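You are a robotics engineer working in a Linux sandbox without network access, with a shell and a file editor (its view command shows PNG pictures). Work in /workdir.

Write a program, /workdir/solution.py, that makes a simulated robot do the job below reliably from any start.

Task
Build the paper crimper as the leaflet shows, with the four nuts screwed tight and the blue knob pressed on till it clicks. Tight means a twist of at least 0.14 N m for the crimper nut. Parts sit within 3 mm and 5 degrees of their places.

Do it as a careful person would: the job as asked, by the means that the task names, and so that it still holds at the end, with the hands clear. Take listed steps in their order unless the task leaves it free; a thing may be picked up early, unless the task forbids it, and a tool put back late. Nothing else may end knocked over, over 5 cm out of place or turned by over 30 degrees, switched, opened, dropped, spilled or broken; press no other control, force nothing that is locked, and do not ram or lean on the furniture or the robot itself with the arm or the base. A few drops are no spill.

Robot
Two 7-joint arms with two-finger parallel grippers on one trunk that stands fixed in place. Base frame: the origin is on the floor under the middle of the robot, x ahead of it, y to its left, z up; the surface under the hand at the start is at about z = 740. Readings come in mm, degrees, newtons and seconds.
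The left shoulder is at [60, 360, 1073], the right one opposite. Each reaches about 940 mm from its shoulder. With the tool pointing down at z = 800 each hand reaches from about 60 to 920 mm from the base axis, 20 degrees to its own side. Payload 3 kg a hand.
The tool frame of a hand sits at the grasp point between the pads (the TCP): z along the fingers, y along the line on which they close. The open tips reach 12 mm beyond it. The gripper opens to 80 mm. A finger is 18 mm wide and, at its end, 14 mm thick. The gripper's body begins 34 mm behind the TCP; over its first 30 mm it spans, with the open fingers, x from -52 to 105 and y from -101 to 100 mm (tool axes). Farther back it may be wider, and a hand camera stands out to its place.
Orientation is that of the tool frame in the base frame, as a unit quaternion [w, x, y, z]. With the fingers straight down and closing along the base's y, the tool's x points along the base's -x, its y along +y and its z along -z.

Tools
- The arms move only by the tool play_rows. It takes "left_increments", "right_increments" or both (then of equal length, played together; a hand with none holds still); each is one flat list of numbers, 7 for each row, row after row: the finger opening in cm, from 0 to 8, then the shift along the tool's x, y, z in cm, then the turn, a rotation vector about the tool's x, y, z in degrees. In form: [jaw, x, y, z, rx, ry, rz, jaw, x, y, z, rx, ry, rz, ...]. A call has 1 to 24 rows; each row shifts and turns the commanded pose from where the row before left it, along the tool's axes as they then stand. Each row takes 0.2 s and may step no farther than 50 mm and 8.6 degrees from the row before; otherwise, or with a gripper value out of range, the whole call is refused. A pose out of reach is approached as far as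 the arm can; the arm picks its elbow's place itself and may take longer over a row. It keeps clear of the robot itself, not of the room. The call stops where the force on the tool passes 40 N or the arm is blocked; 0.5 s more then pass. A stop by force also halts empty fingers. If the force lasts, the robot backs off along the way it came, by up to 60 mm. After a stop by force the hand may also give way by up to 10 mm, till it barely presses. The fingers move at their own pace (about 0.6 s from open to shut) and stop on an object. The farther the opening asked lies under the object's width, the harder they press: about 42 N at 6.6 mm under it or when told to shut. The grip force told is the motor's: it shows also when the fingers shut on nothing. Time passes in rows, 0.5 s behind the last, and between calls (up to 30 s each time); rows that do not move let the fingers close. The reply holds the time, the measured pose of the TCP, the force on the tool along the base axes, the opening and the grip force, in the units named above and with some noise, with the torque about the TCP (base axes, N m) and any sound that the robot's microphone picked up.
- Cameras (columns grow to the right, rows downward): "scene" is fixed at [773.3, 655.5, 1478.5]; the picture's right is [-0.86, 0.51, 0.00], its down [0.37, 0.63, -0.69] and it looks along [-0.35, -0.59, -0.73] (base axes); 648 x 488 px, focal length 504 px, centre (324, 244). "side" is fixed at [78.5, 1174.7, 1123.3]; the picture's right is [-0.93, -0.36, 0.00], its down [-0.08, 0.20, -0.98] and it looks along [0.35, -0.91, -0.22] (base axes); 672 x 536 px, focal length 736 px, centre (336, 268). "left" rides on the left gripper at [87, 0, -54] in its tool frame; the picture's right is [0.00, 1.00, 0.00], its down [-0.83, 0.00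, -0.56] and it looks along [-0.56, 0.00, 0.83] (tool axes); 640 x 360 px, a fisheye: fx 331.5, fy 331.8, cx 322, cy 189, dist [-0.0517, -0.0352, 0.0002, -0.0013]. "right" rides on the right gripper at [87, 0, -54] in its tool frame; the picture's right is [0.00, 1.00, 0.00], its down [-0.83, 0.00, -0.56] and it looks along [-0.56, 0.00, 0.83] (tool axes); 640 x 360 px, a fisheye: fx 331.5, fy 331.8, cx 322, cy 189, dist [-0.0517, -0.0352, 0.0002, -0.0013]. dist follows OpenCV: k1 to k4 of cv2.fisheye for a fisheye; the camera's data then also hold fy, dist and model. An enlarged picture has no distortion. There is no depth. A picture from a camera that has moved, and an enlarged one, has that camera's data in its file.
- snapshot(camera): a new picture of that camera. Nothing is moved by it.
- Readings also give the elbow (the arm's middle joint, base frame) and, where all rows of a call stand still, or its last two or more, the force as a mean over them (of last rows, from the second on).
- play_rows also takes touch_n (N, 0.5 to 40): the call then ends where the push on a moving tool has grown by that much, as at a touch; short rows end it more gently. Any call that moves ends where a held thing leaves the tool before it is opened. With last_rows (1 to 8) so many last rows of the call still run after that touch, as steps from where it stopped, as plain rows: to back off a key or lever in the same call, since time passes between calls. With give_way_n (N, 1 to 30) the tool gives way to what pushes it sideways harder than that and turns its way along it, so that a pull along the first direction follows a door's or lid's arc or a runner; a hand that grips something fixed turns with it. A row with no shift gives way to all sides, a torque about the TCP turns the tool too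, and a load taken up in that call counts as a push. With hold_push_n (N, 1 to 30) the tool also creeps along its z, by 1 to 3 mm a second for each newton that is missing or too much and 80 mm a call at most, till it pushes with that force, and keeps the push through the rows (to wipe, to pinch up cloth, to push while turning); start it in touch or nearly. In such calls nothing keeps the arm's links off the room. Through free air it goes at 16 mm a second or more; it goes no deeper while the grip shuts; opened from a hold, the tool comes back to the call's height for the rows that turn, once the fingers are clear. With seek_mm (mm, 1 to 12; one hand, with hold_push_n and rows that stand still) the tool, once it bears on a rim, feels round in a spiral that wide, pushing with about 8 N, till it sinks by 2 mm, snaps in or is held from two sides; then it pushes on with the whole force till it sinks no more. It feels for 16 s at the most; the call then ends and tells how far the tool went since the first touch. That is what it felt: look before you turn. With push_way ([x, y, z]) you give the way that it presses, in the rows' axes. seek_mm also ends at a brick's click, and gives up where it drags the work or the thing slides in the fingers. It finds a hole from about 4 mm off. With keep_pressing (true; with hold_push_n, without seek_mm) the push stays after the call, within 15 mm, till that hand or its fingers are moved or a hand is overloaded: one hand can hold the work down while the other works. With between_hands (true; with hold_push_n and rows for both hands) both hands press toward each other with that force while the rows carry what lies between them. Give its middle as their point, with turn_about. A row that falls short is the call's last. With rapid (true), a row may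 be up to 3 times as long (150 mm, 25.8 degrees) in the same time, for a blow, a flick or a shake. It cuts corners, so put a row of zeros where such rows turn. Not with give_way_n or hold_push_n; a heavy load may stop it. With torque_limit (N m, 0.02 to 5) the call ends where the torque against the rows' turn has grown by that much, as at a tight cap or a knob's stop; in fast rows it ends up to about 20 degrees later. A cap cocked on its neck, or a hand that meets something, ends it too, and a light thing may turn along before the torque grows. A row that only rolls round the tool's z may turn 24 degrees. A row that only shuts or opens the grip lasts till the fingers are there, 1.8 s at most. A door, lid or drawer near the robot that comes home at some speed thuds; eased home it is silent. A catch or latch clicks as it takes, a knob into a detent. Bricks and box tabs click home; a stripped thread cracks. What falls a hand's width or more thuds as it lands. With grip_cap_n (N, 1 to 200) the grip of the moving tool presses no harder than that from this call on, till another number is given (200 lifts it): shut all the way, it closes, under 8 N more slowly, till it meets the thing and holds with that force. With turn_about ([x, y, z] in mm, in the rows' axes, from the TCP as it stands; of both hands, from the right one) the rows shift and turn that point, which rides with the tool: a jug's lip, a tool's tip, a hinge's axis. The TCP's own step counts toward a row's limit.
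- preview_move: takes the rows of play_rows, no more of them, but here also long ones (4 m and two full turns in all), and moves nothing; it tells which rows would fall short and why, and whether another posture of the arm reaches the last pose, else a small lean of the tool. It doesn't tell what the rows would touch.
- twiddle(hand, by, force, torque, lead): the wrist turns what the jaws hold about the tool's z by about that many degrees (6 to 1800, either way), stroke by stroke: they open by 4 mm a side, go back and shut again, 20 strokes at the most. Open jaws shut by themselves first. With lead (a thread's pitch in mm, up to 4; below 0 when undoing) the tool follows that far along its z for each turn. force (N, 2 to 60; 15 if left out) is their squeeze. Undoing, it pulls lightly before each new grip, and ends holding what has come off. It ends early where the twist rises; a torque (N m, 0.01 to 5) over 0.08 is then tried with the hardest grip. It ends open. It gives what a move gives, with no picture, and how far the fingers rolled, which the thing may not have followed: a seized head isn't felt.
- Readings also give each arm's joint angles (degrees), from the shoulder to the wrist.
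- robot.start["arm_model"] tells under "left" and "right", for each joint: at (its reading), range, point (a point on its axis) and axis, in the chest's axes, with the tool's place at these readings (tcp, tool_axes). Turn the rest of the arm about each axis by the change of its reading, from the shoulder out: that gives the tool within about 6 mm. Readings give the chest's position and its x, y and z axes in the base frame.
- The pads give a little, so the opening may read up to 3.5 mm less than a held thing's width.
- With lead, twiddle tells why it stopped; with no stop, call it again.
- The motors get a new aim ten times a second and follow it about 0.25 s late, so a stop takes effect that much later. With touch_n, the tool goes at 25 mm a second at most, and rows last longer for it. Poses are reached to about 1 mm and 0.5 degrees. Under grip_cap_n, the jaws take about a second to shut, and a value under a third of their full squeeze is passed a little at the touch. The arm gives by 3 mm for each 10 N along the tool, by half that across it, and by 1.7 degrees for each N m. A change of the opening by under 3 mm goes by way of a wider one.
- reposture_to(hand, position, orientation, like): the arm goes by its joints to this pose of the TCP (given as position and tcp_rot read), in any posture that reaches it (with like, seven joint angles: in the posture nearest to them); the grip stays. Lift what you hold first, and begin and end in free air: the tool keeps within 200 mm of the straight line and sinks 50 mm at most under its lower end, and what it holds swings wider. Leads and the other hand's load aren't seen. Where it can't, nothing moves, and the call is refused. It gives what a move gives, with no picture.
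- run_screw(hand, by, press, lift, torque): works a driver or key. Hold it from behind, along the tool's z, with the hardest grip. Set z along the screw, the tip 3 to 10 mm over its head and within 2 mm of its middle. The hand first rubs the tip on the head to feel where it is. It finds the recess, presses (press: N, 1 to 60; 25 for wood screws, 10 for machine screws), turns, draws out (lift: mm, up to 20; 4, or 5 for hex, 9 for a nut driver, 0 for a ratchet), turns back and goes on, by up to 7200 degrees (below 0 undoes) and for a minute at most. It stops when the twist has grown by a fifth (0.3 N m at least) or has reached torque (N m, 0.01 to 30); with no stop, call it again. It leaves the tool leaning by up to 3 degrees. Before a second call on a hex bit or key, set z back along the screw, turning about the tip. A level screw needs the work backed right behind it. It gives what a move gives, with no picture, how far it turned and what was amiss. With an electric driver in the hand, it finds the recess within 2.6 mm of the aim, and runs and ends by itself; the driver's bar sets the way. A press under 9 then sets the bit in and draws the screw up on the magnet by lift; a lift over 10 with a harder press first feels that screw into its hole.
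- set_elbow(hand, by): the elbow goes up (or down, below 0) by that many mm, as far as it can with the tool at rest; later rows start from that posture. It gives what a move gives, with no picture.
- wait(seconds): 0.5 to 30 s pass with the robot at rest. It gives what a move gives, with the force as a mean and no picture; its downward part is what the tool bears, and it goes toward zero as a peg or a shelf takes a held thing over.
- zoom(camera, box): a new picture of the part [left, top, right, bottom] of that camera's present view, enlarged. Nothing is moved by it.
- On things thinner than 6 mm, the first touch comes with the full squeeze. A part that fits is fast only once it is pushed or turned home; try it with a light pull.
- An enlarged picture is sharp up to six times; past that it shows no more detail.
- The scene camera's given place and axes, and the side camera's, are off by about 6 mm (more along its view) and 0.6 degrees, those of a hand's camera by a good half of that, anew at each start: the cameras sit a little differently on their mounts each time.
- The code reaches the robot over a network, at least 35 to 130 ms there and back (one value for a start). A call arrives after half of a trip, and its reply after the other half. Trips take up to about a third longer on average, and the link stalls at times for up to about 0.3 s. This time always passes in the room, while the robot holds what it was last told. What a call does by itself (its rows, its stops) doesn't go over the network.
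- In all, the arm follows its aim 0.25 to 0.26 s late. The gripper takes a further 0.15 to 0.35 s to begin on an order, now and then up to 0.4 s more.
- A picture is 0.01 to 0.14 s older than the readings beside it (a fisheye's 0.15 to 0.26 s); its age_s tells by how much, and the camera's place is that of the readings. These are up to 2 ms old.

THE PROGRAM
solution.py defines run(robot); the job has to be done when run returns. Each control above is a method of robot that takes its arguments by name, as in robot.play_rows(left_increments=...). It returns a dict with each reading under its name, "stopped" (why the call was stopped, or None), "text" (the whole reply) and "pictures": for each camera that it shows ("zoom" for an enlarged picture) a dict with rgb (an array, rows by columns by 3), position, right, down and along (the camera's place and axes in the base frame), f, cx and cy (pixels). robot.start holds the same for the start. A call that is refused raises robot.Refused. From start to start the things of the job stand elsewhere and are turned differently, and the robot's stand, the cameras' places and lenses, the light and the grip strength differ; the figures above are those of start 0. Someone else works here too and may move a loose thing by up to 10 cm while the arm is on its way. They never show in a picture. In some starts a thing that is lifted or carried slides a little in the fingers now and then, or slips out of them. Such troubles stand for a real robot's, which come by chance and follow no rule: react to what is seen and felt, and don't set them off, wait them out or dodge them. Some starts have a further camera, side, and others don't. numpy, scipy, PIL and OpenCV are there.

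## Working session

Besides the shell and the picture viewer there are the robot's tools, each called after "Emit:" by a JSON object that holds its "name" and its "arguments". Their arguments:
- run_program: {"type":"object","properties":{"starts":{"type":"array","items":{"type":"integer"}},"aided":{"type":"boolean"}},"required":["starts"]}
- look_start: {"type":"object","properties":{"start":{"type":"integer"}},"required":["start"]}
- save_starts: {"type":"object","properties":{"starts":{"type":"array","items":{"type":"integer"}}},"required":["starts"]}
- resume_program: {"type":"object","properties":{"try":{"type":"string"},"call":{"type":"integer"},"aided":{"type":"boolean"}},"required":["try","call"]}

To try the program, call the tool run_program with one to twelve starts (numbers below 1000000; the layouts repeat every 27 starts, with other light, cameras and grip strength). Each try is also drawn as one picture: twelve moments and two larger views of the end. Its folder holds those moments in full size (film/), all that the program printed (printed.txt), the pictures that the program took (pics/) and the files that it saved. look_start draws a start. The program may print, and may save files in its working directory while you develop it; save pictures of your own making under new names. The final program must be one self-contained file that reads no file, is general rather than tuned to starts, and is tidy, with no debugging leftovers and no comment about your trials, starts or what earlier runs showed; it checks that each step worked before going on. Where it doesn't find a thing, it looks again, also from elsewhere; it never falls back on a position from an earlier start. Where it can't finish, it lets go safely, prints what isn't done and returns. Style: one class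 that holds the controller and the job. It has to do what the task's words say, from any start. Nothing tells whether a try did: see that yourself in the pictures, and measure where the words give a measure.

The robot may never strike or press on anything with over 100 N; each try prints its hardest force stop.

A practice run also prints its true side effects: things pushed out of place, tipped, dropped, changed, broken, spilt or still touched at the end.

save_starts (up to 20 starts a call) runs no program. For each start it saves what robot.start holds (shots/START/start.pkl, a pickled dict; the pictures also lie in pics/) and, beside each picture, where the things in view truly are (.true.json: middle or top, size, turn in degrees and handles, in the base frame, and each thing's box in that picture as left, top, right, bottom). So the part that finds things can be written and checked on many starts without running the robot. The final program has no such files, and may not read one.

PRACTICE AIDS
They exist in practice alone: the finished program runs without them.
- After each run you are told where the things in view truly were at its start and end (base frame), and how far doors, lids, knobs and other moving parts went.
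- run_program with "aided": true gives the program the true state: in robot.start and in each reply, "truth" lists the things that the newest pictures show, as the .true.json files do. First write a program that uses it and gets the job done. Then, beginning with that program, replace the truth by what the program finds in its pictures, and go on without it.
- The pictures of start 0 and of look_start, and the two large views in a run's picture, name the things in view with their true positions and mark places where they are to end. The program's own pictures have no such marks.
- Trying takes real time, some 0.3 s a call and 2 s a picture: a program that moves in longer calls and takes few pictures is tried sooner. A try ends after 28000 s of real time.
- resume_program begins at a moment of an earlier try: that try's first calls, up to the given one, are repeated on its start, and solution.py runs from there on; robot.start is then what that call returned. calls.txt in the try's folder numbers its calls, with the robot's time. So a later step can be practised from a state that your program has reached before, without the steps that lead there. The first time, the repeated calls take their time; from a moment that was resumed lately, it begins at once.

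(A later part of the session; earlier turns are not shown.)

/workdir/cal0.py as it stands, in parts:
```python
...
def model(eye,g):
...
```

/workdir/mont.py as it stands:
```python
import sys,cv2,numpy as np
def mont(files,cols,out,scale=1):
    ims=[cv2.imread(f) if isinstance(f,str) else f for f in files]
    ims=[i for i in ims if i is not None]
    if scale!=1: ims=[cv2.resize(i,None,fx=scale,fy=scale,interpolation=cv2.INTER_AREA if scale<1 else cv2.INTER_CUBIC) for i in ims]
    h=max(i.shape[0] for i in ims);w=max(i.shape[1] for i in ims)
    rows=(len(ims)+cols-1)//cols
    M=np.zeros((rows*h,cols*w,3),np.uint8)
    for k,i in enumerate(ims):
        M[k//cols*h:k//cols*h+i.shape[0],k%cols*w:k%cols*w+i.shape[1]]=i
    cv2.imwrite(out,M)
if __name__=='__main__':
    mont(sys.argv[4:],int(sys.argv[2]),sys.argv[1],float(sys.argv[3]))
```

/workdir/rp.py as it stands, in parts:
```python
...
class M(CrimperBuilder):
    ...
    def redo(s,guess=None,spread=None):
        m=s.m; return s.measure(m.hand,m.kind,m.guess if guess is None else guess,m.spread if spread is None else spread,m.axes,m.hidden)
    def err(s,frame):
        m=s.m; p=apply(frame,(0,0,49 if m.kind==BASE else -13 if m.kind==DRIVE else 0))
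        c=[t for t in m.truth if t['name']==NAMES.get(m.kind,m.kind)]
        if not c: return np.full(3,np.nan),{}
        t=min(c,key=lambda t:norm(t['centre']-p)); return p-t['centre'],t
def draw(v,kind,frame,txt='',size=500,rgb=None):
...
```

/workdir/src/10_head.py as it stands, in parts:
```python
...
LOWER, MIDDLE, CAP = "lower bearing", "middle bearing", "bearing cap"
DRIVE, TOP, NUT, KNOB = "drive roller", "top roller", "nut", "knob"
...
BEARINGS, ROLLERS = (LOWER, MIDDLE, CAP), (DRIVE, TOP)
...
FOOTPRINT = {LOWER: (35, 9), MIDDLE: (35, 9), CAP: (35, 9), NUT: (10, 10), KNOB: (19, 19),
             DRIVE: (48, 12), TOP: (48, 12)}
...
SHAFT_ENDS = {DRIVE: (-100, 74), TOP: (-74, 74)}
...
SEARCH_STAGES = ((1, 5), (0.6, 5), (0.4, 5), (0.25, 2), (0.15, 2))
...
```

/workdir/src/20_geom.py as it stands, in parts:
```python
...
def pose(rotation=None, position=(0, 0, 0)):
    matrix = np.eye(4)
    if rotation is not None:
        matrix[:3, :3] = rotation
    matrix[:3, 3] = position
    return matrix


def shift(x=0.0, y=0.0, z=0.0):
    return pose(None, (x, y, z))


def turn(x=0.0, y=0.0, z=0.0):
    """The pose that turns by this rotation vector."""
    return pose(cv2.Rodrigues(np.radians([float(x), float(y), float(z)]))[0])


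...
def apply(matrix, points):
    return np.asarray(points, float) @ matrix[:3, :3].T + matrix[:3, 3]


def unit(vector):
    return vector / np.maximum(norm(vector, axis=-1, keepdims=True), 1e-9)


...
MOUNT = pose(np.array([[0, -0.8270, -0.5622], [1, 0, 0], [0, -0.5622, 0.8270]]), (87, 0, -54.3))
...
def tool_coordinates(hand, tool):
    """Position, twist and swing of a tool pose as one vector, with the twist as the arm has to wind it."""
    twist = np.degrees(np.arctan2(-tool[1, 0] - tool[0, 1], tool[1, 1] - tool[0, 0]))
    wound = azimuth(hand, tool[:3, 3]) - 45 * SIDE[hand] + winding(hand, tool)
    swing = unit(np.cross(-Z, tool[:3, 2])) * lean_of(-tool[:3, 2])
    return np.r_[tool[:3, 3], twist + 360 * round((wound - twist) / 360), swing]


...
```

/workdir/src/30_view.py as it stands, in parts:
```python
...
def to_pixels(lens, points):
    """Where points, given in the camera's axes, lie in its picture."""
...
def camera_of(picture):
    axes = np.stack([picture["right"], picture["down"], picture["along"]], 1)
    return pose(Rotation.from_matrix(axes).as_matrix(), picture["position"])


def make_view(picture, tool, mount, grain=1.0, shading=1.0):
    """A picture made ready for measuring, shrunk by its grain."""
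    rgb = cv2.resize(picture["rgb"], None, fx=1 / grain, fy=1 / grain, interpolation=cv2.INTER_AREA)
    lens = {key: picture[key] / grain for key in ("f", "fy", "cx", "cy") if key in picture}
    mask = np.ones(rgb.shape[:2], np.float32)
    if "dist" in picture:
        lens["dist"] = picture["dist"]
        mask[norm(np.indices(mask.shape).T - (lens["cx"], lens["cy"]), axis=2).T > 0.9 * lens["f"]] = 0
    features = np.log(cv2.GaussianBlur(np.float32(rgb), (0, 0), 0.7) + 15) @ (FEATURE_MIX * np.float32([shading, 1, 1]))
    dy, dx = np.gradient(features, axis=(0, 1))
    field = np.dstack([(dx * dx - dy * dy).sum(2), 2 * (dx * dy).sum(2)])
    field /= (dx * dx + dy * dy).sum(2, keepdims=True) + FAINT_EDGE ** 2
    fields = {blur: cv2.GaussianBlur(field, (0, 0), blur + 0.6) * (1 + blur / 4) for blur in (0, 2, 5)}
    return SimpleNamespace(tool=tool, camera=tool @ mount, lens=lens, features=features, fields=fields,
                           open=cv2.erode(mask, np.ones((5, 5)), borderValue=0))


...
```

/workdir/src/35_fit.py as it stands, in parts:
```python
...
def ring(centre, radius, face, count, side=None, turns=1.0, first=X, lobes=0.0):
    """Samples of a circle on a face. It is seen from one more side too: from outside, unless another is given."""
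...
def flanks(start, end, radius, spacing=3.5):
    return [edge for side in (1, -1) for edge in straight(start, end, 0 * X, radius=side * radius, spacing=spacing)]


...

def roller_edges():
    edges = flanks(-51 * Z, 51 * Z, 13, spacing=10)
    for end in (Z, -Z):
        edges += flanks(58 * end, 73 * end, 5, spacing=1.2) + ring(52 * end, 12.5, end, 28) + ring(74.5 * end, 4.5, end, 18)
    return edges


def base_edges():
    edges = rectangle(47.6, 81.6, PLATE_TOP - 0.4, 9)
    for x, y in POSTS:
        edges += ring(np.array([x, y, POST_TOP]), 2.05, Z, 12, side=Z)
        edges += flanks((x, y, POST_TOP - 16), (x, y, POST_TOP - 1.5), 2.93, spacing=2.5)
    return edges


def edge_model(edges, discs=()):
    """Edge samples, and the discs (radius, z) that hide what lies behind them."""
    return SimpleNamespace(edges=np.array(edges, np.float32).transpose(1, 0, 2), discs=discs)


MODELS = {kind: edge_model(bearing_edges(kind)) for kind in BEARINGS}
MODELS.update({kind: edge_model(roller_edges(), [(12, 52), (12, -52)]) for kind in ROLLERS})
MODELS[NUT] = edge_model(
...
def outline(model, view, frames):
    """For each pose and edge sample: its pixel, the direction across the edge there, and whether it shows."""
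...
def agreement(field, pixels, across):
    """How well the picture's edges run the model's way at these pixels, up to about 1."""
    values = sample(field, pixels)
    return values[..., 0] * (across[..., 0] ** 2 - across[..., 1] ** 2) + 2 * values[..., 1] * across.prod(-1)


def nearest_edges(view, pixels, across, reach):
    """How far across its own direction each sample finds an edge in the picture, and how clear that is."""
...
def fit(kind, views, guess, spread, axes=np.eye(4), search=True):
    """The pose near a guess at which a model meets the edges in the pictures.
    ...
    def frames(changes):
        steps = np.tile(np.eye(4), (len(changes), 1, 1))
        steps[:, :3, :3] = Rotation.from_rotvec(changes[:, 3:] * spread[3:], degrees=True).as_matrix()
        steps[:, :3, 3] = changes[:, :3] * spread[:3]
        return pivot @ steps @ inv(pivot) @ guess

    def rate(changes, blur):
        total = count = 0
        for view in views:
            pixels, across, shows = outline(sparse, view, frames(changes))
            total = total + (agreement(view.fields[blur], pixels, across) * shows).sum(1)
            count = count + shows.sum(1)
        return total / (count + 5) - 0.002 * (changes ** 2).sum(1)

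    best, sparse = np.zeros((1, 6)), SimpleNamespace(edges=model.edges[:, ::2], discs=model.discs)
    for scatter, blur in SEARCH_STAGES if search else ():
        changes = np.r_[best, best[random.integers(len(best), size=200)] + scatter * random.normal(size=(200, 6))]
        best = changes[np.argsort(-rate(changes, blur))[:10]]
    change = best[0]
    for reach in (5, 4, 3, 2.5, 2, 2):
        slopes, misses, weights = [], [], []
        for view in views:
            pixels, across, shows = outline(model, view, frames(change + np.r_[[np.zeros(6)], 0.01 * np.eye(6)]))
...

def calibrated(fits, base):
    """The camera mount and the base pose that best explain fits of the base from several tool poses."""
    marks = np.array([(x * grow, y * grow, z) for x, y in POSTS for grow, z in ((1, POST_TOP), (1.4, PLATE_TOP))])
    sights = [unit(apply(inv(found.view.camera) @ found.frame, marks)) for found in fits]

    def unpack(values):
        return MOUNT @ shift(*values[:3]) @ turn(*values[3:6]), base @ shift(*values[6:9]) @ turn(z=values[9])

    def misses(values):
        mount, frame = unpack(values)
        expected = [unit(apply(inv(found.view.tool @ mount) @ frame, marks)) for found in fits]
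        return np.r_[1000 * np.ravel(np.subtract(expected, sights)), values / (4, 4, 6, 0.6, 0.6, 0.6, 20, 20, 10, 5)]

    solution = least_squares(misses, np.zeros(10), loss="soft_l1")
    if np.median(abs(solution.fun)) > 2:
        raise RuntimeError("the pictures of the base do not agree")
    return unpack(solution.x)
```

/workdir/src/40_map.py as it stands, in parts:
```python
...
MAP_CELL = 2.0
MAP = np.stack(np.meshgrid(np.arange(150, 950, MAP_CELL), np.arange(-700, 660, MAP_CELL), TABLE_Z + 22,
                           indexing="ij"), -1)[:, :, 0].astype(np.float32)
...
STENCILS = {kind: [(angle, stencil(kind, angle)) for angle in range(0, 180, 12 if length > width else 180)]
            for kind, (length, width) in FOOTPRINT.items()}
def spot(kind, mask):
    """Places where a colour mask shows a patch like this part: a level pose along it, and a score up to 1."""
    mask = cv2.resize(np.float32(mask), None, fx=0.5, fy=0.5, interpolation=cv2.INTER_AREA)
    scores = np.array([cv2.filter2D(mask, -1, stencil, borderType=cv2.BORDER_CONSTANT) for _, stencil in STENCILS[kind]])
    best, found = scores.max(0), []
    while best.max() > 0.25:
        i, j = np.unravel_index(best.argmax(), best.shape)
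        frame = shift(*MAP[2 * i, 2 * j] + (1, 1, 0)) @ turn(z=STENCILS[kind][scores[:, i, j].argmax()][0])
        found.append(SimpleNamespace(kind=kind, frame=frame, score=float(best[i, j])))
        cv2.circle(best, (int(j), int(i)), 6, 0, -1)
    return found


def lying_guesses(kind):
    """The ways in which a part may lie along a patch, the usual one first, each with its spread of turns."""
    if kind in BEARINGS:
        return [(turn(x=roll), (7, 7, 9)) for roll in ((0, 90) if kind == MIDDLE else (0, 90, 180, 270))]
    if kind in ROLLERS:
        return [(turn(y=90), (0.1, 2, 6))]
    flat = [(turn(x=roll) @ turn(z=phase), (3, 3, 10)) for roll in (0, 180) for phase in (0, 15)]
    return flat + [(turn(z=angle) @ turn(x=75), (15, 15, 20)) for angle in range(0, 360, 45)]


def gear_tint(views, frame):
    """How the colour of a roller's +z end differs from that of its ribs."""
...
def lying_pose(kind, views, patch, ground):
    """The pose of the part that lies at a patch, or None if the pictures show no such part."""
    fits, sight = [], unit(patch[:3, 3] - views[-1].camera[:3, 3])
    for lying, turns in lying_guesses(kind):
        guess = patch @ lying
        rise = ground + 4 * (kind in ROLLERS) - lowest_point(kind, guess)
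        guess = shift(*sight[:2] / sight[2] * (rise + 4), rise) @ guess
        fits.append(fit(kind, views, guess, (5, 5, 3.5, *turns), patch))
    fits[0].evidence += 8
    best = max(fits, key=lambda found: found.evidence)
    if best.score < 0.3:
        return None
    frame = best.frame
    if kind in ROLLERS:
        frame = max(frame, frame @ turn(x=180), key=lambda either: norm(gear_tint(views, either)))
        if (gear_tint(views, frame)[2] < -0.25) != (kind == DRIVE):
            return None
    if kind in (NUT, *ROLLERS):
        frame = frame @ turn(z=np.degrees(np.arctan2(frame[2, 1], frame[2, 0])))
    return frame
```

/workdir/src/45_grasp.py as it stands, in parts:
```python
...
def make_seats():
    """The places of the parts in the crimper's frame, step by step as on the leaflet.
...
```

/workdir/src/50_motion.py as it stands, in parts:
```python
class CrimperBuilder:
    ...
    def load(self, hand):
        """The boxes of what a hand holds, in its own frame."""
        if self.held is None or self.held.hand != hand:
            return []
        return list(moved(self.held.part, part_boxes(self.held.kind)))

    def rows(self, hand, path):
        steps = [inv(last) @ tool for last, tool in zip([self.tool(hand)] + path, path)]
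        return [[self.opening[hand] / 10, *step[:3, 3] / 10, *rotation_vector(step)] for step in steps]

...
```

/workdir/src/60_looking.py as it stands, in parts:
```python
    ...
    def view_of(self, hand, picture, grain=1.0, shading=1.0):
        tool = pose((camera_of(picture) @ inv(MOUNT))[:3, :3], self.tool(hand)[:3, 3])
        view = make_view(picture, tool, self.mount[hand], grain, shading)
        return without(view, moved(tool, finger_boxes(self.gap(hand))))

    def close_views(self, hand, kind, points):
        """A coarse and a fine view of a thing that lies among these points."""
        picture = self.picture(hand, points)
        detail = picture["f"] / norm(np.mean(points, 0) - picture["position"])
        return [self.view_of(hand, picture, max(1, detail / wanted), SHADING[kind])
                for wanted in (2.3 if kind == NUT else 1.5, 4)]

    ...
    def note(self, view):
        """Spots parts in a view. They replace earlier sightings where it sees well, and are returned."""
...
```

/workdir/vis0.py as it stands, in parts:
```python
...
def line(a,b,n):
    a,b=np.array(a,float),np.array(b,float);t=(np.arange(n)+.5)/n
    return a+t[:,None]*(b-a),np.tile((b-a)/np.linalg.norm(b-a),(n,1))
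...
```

View /workdir/v/a.png

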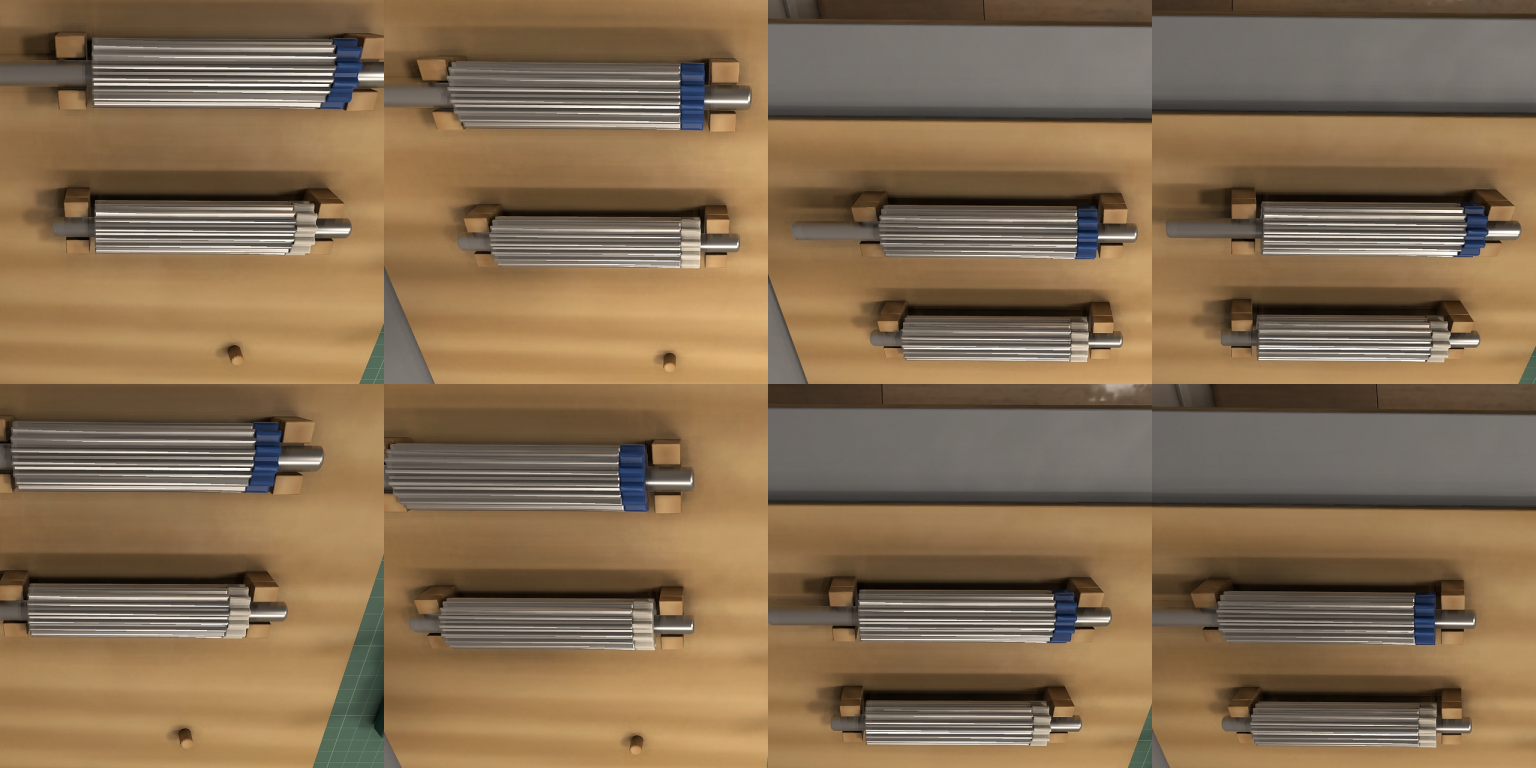

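```bash
cd /workdir; cat >> rp.py <<'E'
class Pics(CrimperBuilder):
    """Pictures of a run, as views."""
    def __init__(s,d):
        s.d=d; s.mount={}; s.off={}
        for f in sorted(glob.glob(d+'/m*.pkl'))[14:]:
            m=pickle.load(open(f,'rb')); s.mount[m['hand']]=m['mount']; s.off[m['hand']]=apply(inv(m['tool']),m['pic']['position']); s.truth=m['truth']
    def load_pic(s,name,hand,gap=80):
        s.pic=json.load(open(f'{s.d}/pics/{name}.json')); s.pic['rgb']=cv2.imread(f'{s.d}/pics/{name}.png')[:,:,::-1].copy()
        R=(camera_of(s.pic)@inv(MOUNT))[:3,:3]; s.T=pose(R,s.pic['position']-R@s.off[hand]); s.g=gap; return s.pic
    def tool(s,h): return s.T
    def gap(s,h): return s.g
    def picture(s,h,points=None): return s.pic
E
cat > t3.py <<'E'
from rp import *
P=Pics('runs/014_start2'); rows=[]
for n,c in (('204_zoom',(388,-265,768)),('209_zoom',(388,-265,768)),('194_zoom',(458,-265,768)),('199_zoom',(458,-265,768))):
    pic=P.load_pic(n,'right'); v=P.view_of('right',pic)
    c=np.array(c,float); s=unit((v.camera[:3,3]-c)*(1,0,1)); up=np.cross(Y,s)
    k=7; yy,uu=np.meshgrid(np.arange(-110,90,1/k),np.arange(-18,18,1/k))
    pts=c+yy[...,None]*Y+uu[...,None]*up
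    im=cv2.remap(pic['rgb'][:,:,::-1],np.float32(to_pixels(v.lens,apply(inv(v.camera),pts))),None,cv2.INTER_CUBIC).copy()
    for y in (-100,-74,-52,44,52,74):
        for a,b in ((0,20),(230,252)): cv2.line(im,((y+110)*k,a),((y+110)*k,b),(0,0,255),1)
    for u in (-13,-5,5,13):
        for x in range(0,1400,50): cv2.line(im,(x,(u+18)*k),(x+6,(u+18)*k),(0,255,0),1)
    rows.append(im); print(v.camera[:3,3]-c)
cv2.imwrite('v/a.png',np.vstack(rows))
E
python t3.py
```

```text
[-111.    22.6  217.9]
[-112.   -66.6  216.5]
[-101.7  -46.   216.9]
[-101.7   44.1  215.6]
```

View /workdir/v/a.png

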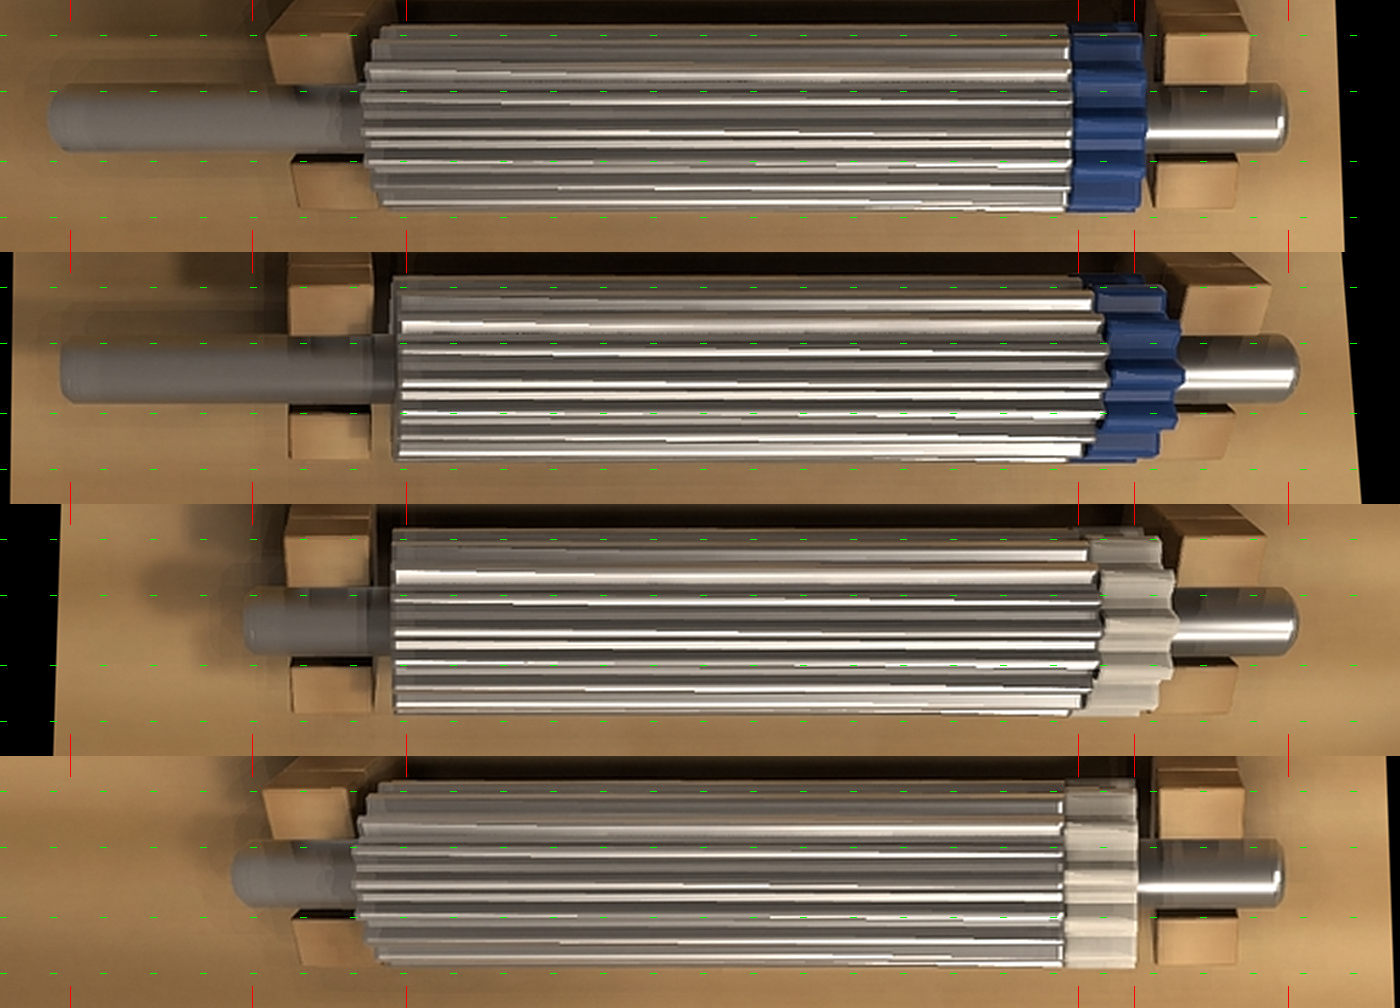

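```bash
cd /workdir; python - <<'E'
p='src/35_fit.py'
s=open(p).read()
a=s.index("def roller_edges"); b=s.index("def base_edges")
s=s[:a]+'''def roller_edges(kind):
    gear = [(point, direction, outward, outward, 0 * X) for point, direction, _, outward, _ in ring(43 * Z, 12.5, Z, 40)]
    edges = gear + flanks(-51 * Z, 51 * Z, 13.1, spacing=10)
    for end, tip in zip((-Z, Z), SHAFT_ENDS[kind]):
        edges += flanks(68 * end, tip * Z - 2 * end, 4.9, spacing=1.5)
        edges += ring(52.8 * end, 12.5, end, 40) + ring(tip * Z - 0.3 * end, 4.5, end, 18)
    return edges


'''+s[b:]
s=s.replace("edge_model(roller_edges(), [(12, 52), (12, -52)])","edge_model(roller_edges(kind), [(12, 52.8), (12, -52.8)])")
a=s.index("    best, sparse = np.zeros((1, 6))"); b=s.index("def calibrated")
s=s[:a]+'''    def refine(change):
        for reach in (5, 4, 3, 2.5, 2, 2):
            slopes, misses, weights = [], [], []
            for view in views:
                pixels, across, shows = outline(model, view, frames(change + np.r_[[np.zeros(6)], 0.01 * np.eye(6)]))
                if shows[0].any():
                    pixels, across = pixels[:, shows[0]], across[0, shows[0]]
                    miss, clear = nearest_edges(view, pixels[0], across, reach)
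                    aligned = agreement(view.fields[0], pixels[:1] + miss[:, None] * across, across)[0] > 0
                    slopes += list(((pixels[1:] - pixels[0]) * across).sum(2).T / 0.01)
                    misses += list(miss)
                    weights += list(clear * aligned / (1 + (2 * miss / reach) ** 2) ** 2)
            if len(misses) < 10:
                return SimpleNamespace(frame=guess, score=0.0, evidence=-np.inf)
            weighted = np.array(slopes).T * weights / 4
            change = change + np.linalg.solve(weighted @ slopes + np.eye(6), weighted @ misses - change)
        return SimpleNamespace(frame=frames(change[None])[0], score=np.mean(weights),
                               evidence=np.sum(weights) - 0.3 * len(weights) - change @ change / 4)

    best, sparse = np.zeros((1, 6)), SimpleNamespace(edges=model.edges[:, ::2], discs=model.discs)
    starts = [best[0]]
    for scatter, blur in SEARCH_STAGES if search else ():
        changes = np.r_[best, best[random.integers(len(best), size=200)] + scatter * random.normal(size=(200, 6))]
        best = changes[np.argsort(-rate(changes, blur))[:10]]
        starts = [starts[0], best[0]]
    return max(map(refine, starts), key=lambda found: found.evidence)


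'''+s[b:]
open(p,'w').write(s)
p='src/40_map.py'
s=open(p).read()
s=s.replace('''        frame = shift(*MAP[2 * i, 2 * j] + (1, 1, 0)) @ turn(z=STENCILS[kind][scores[:, i, j].argmax()][0])
        found.append(SimpleNamespace(kind=kind, frame=frame, score=float(best[i, j])))
        cv2.circle(best, (int(j), int(i)), 6, 0, -1)
''','''        frame = shift(*MAP[2 * i, 2 * j] + (1, 1, 0)) @ turn(z=STENCILS[kind][scores[:, i, j].argmax()][0])
        found.append(SimpleNamespace(kind=kind, frame=frame, score=float(best[i, j])))
        along = frame[1::-1, 0] * np.ptp(FOOTPRINT[kind]) / (2 * MAP_CELL)
        cv2.line(best, *(np.int32(np.add((j, i), side * along)).tolist() for side in (1, -1)), 0, 12)
''')
s=s.replace('''    """The ways in which a part may lie along a patch, the usual one first, each with its spread of turns."""
    if kind in BEARINGS:
        return [(turn(x=roll), (7, 7, 9)) for roll in ((0, 90) if kind == MIDDLE else (0, 90, 180, 270))]
    if kind in ROLLERS:
        return [(turn(y=90), (0.1, 2, 6))]
    flat = [(turn(x=roll) @ turn(z=phase), (3, 3, 10)) for roll in (0, 180) for phase in (0, 15)]
    return flat + [(turn(z=angle) @ turn(x=75), (15, 15, 20)) for angle in range(0, 360, 45)]
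''','''    """The ways in which a part may lie along a patch, the usual one first, each with its spread."""
    if kind in BEARINGS:
        return [(turn(x=roll), (5, 5, 3.5, 7, 7, 9)) for roll in ((0, 90) if kind == MIDDLE else (0, 90, 180, 270))]
    if kind in ROLLERS:
        return [(shift(x=along) @ turn(y=pitch), (6, 4, 2.5, 0.1, 1, 4)) for along in (0, 14, -14) for pitch in (90, -90)]
    flat = [(turn(x=roll) @ turn(z=phase), (5, 5, 3.5, 3, 3, 10)) for roll in (0, 180) for phase in (0, 15)]
    return flat + [(turn(z=angle) @ turn(x=75), (5, 5, 3.5, 15, 15, 20)) for angle in range(0, 360, 45)]
''')
s=s.replace("for lying, turns in lying_guesses","for lying, spread in lying_guesses").replace("(5, 5, 3.5, *turns), patch))","spread, patch))").replace("ground + 4 * (kind in ROLLERS)","ground + 6 * (kind in ROLLERS)")
s=s.replace("    fits[0].evidence += 8\n","    fits[0].evidence += 8 * (kind not in ROLLERS)\n")
open(p,'w').write(s)
E
cat > t4.py <<'E'
from rp import *
P=Pics('runs/014_start2'); ims=[]
for ns,c,kind,patch in ((('204_zoom','209_zoom'),(388,-265,768),DRIVE,(391,-283)),(('234_zoom','238_zoom'),(388,-265,768),DRIVE,(395,-247)),(('194_zoom','199_zoom'),(458,-265,768),TOP,(471,-263)),(('214_zoom','218_zoom'),(458,-265,768),TOP,(467,-231)),(('225_zoom','229_zoom'),(458,-265,768),TOP,(463,-299))):
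    vs=[]
    for n in ns:
        P.load_pic(n,'right'); vs.append(P.close_views('right',kind,np.array([c]))[0])
    for k in ROLLERS:
      t0=time.time();f=lying_pose(k,vs,shift(*patch,762)@turn(z=96),749)
      if f is None: print(kind,k,None); continue
      g=fit(k,vs,f,(1,1,1,1,1,1),search=False)
      print(kind,k,f[:3,3]-c,f[:3,2]*100,'%.2f'%g.score,gear_tint(vs,f)*100,'%.1fs'%(time.time()-t0)); ims.append(draw(vs[0],k,f))
for n in (216,227):
    s=M(f'runs/014_start2/m{n:04d}.pkl'); r=s.redo(); print(n,r.score,s.err(r.frame)[0],s.err(s.m.guess)[0],r.frame[:3,2]*100); ims.append(draw(r.view,DRIVE,r.frame))
mont(ims,4,'v/a.png',.8)
E
python t4.py
```

```text
drive roller drive roller [-1.9 -0.9  0.3] [ -0.1 100.    0. ] 0.62 [-18.7 -28.2 -55.7] 1.3s
drive roller top roller None
drive roller drive roller [-1.9 -0.7  0.7] [  0.5 100.   -0.6] 0.67 [-17.9 -31.  -59.5] 1.0s
drive roller top roller None
top roller drive roller None
top roller top roller [-1.7 -0.8  0.4] [  0.1 100.   -0.2] 0.58 [5.1 2.9 6.9] 1.4s
top roller drive roller None
top roller top roller None
top roller drive roller None
top roller top roller [-2.1 -1.   0.7] [ -0.1 100.    0.4] 0.53 [4.4 3.2 7.6] 0.9s
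216 0.609927895547803 [-0.2 -0.8  2.2] [-1.2  0.6  2.5] [  0.1 100.   -1.8]
227 0.5381451620068324 [ 0.7 -1.4  2. ] [ 0.4 -1.4  2.6] [ -0.3 100.    2.8]
```

View /workdir/v/a.png

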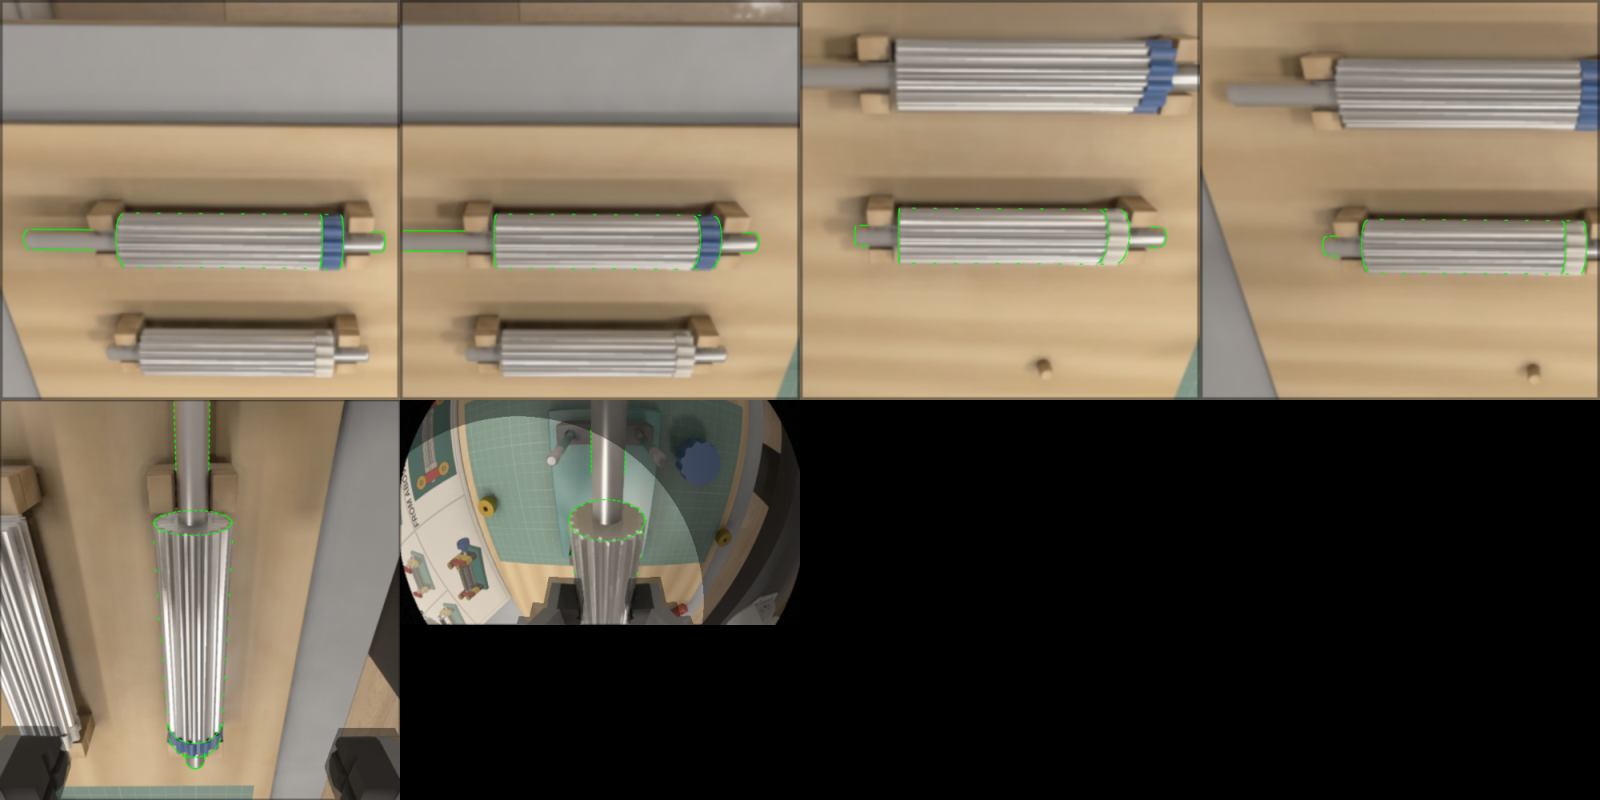

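```bash
cd /workdir; python - <<'E'
p='src/30_view.py'
s=open(p).read()
s=s.replace('''        mask[norm(np.indices(mask.shape).T - (lens["cx"], lens["cy"]), axis=2).T > 0.9 * lens["f"]] = 0''','''        rows, columns = np.indices(mask.shape)
        mask[np.hypot(columns - lens["cx"], rows - lens["cy"]) > 0.9 * lens["f"]] = 0''')
open(p,'w').write(s)
E
cat > t5.py <<'E'
from rp import *
for st in (2,6):
  for f in sorted(glob.glob(f'runs/014_start{st}/m*.pkl'))[::2]:
    m=M(f).m; print(st,m.n,m.hand,m.kind[:5],tool_coordinates(m.hand,m.tool),np.round(m.pic['position']-(m.tool@MOUNT)[:3,3],2))
E
python t5.py
```

```text
2 28 left base [ 537.9   46.  1006.7  -41.4    0.2    0.1   -0. ] [-0.2 -1.6 -0.2]
2 37 left base [500.9 -29.5 961.6  28.6   0.1   0.1  -0. ] [-0.2 -0.8 -0.2]
2 46 left base [532.9   5.5 951.  -41.7 -18.7  16.7   0. ] [-0.5 -1.8 -0.3]
2 54 left base [491.8 -22.1 944.1 -41.9  -7.9  -9.1   0. ] [-0.  -1.3 -0.2]
2 65 right base [ 529.2 -107.  1005.9   36.8   -0.    -0.     0. ] [-0.7  0.6  0.1]
2 74 right base [527.8 -68.1 951.1  37.   20.1  15.3  -0. ] [-0.9  0.6  0.1]
2 83 right base [498.6 -30.2 961.4 -33.1   0.    0.   -0. ] [-0.6 -0.  -0.2]
2 104 left lower [585.6 166.1 829.7 -27.3   0.6   0.2  -0. ] [-0.2 -1.5 -0.1]
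2 114 left lower [497.2  32.6 886.1  -0.5   0.   -0.1   0. ] [ 0.  -0.9 -0.2]
2 140 left lower [441.6 434.  820.9  11.1   0.6   0.6  -0. ] [ 0.1 -1.1 -0.4]
2 152 left lower [ 498.   -90.7  885.7 -179.7   -0.1   -0.     0. ] [-0.6 -1.2  0.1]
2 216 right drive [ 386.7 -264.2  828.3   89.    -1.7    0.     0. ] [-1.1  0.5  0.1]
2 227 right drive [498.4 -30.  880.9  90.   -0.2  -0.1   0. ] [-1.2  0.8  0.1]
6 28 left base [ 640.4 -106.4 1007.6  -44.9   -0.2   -0.1    0. ] [0.6 1.4 0.2]
6 36 left base [ 598.6 -177.5  963.4   25.1   -0.2    0.1    0. ] [0.6 1.5 0.1]
6 46 left base [ 631.5 -145.6  950.7  -45.   -17.6   17.6    0. ] [0.7 1.2 0.2]
6 55 left base [ 589.7 -171.4  942.8  -45.    -8.5   -8.7    0. ] [0.5 1.3 0.2]
6 66 right base [ 602.4 -262.4 1007.    18.6   -0.    -0.     0. ] [1.7 0.3 0.5]
6 74 right base [ 614.6 -224.7  951.3   18.9   23.7    8.1   -0. ] [1.3 0.7 0.5]
6 84 right base [ 597.4 -181.5  961.2  -51.6    0.1   -0.3    0. ] [1.8 0.1 0.3]
6 105 left lower [678.1 204.9 826.  -40.  -14.6   0.6   0. ] [0.8 1.5 0.1]
6 115 left lower [ 598.8 -118.3  884.8    0.1   -0.    -0.2    0. ] [0.3 1.9 0.1]
6 147 left lower [733.3  16.7 830.1 -79.6 -14.6  -2.2   0. ] [0.3 1.2 0.5]
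6 157 left lower [ 594.6 -240.6  885.1   -0.1    0.2  -14.9    0. ] [0.7 1.7 0.4]
6 168 left lower [ 591.5 -241.3  882.8    0.2    0.1  -21.     0. ] [0.8 1.7 0.4]
6 195 left lower [480.1 103.  829.  -58.7 -13.7  -4.8   0. ] [0.4 1.3 0.4]
6 206 left lower [ 591.5 -242.1  886.2   -0.8   -0.3  -15.1    0. ] [0.8 1.9 0.3]
6 233 left lower [480.4 100.5 829.9 -58.1 -13.5  -4.9   0. ] [0.7 1.2 0.4]
6 243 left lower [ 592.4 -241.8  884.    -1.     0.1  -15.     0. ] [0.8 2.1 0.2]
6 296 left lower [478.7 100.2 831.6 -59.6 -11.2  -9.3   0. ] [0.7 1.3 0.2]
6 307 left lower [ 593.2 -242.4  885.4   -0.7   -0.4  -14.9    0. ] [0.8 1.8 0.1]
```

```bash
cd /workdir; python - <<'E'
s=open('rp.py').read()
s=s.replace("s.off[m['hand']]=apply(inv(m['tool']),m['pic']['position'])","s.off[m['hand']]=m['pic']['position']-(m['tool']@MOUNT)[:3,3]")
s=s.replace("for f in sorted(glob.glob(d+'/m*.pkl'))[14:]:","for f in sorted(glob.glob(d+'/m*.pkl')):")
s=s.replace("s.T=pose(R,s.pic['position']-R@s.off[hand])","s.T=pose(R,s.pic['position']-R@MOUNT[:3,3]-s.off[hand])")
open('rp.py','w').write(s)
E
cat > t6.py <<'E'
from rp import *
ims=[]
for st,bx,by in ((5,548,-80),(12,448,-30)):
    P=Pics(f'runs/014_start{st}'); P.base=P.board=shift(bx,by,749); P.leaflet=shift(bx+168,by,740); P.steps=make_seats(); P.seats=sum(P.steps,[]); P.sightings=[]
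    names=[os.path.basename(f)[:-4] for f in sorted(glob.glob(P.d+'/pics/*_[lr]*t.png'))][2:]
    for n in names[:6]+names[-6:]:
        h=n.split('_')[1]; pic=P.load_pic(n,h); v=P.view_of(h,pic); t0=time.time()
        fr=P.note(v); im=pic['rgb'][:,:,::-1].copy(); im=np.uint8(im*(.6+.4*v.open[...,None]))
        for x in fr:
            if x.kind==LOWER and x.score>.45:
                p=np.int32(to_pixels(v.lens,apply(inv(v.camera),apply(x.frame,[(-35,0,0),(35,0,0)])))); cv2.line(im,*p.tolist(),(0,255,0),1); cv2.putText(im,'%.2f'%x.score,p[0].tolist(),0,.5,(0,255,255),1)
        ims.append(im)
    print(time.time()-t0)
mont(ims,4,'v/a.png',.7)
E
python t6.py
```

```text
0.5583395957946777
0.5135924816131592
```

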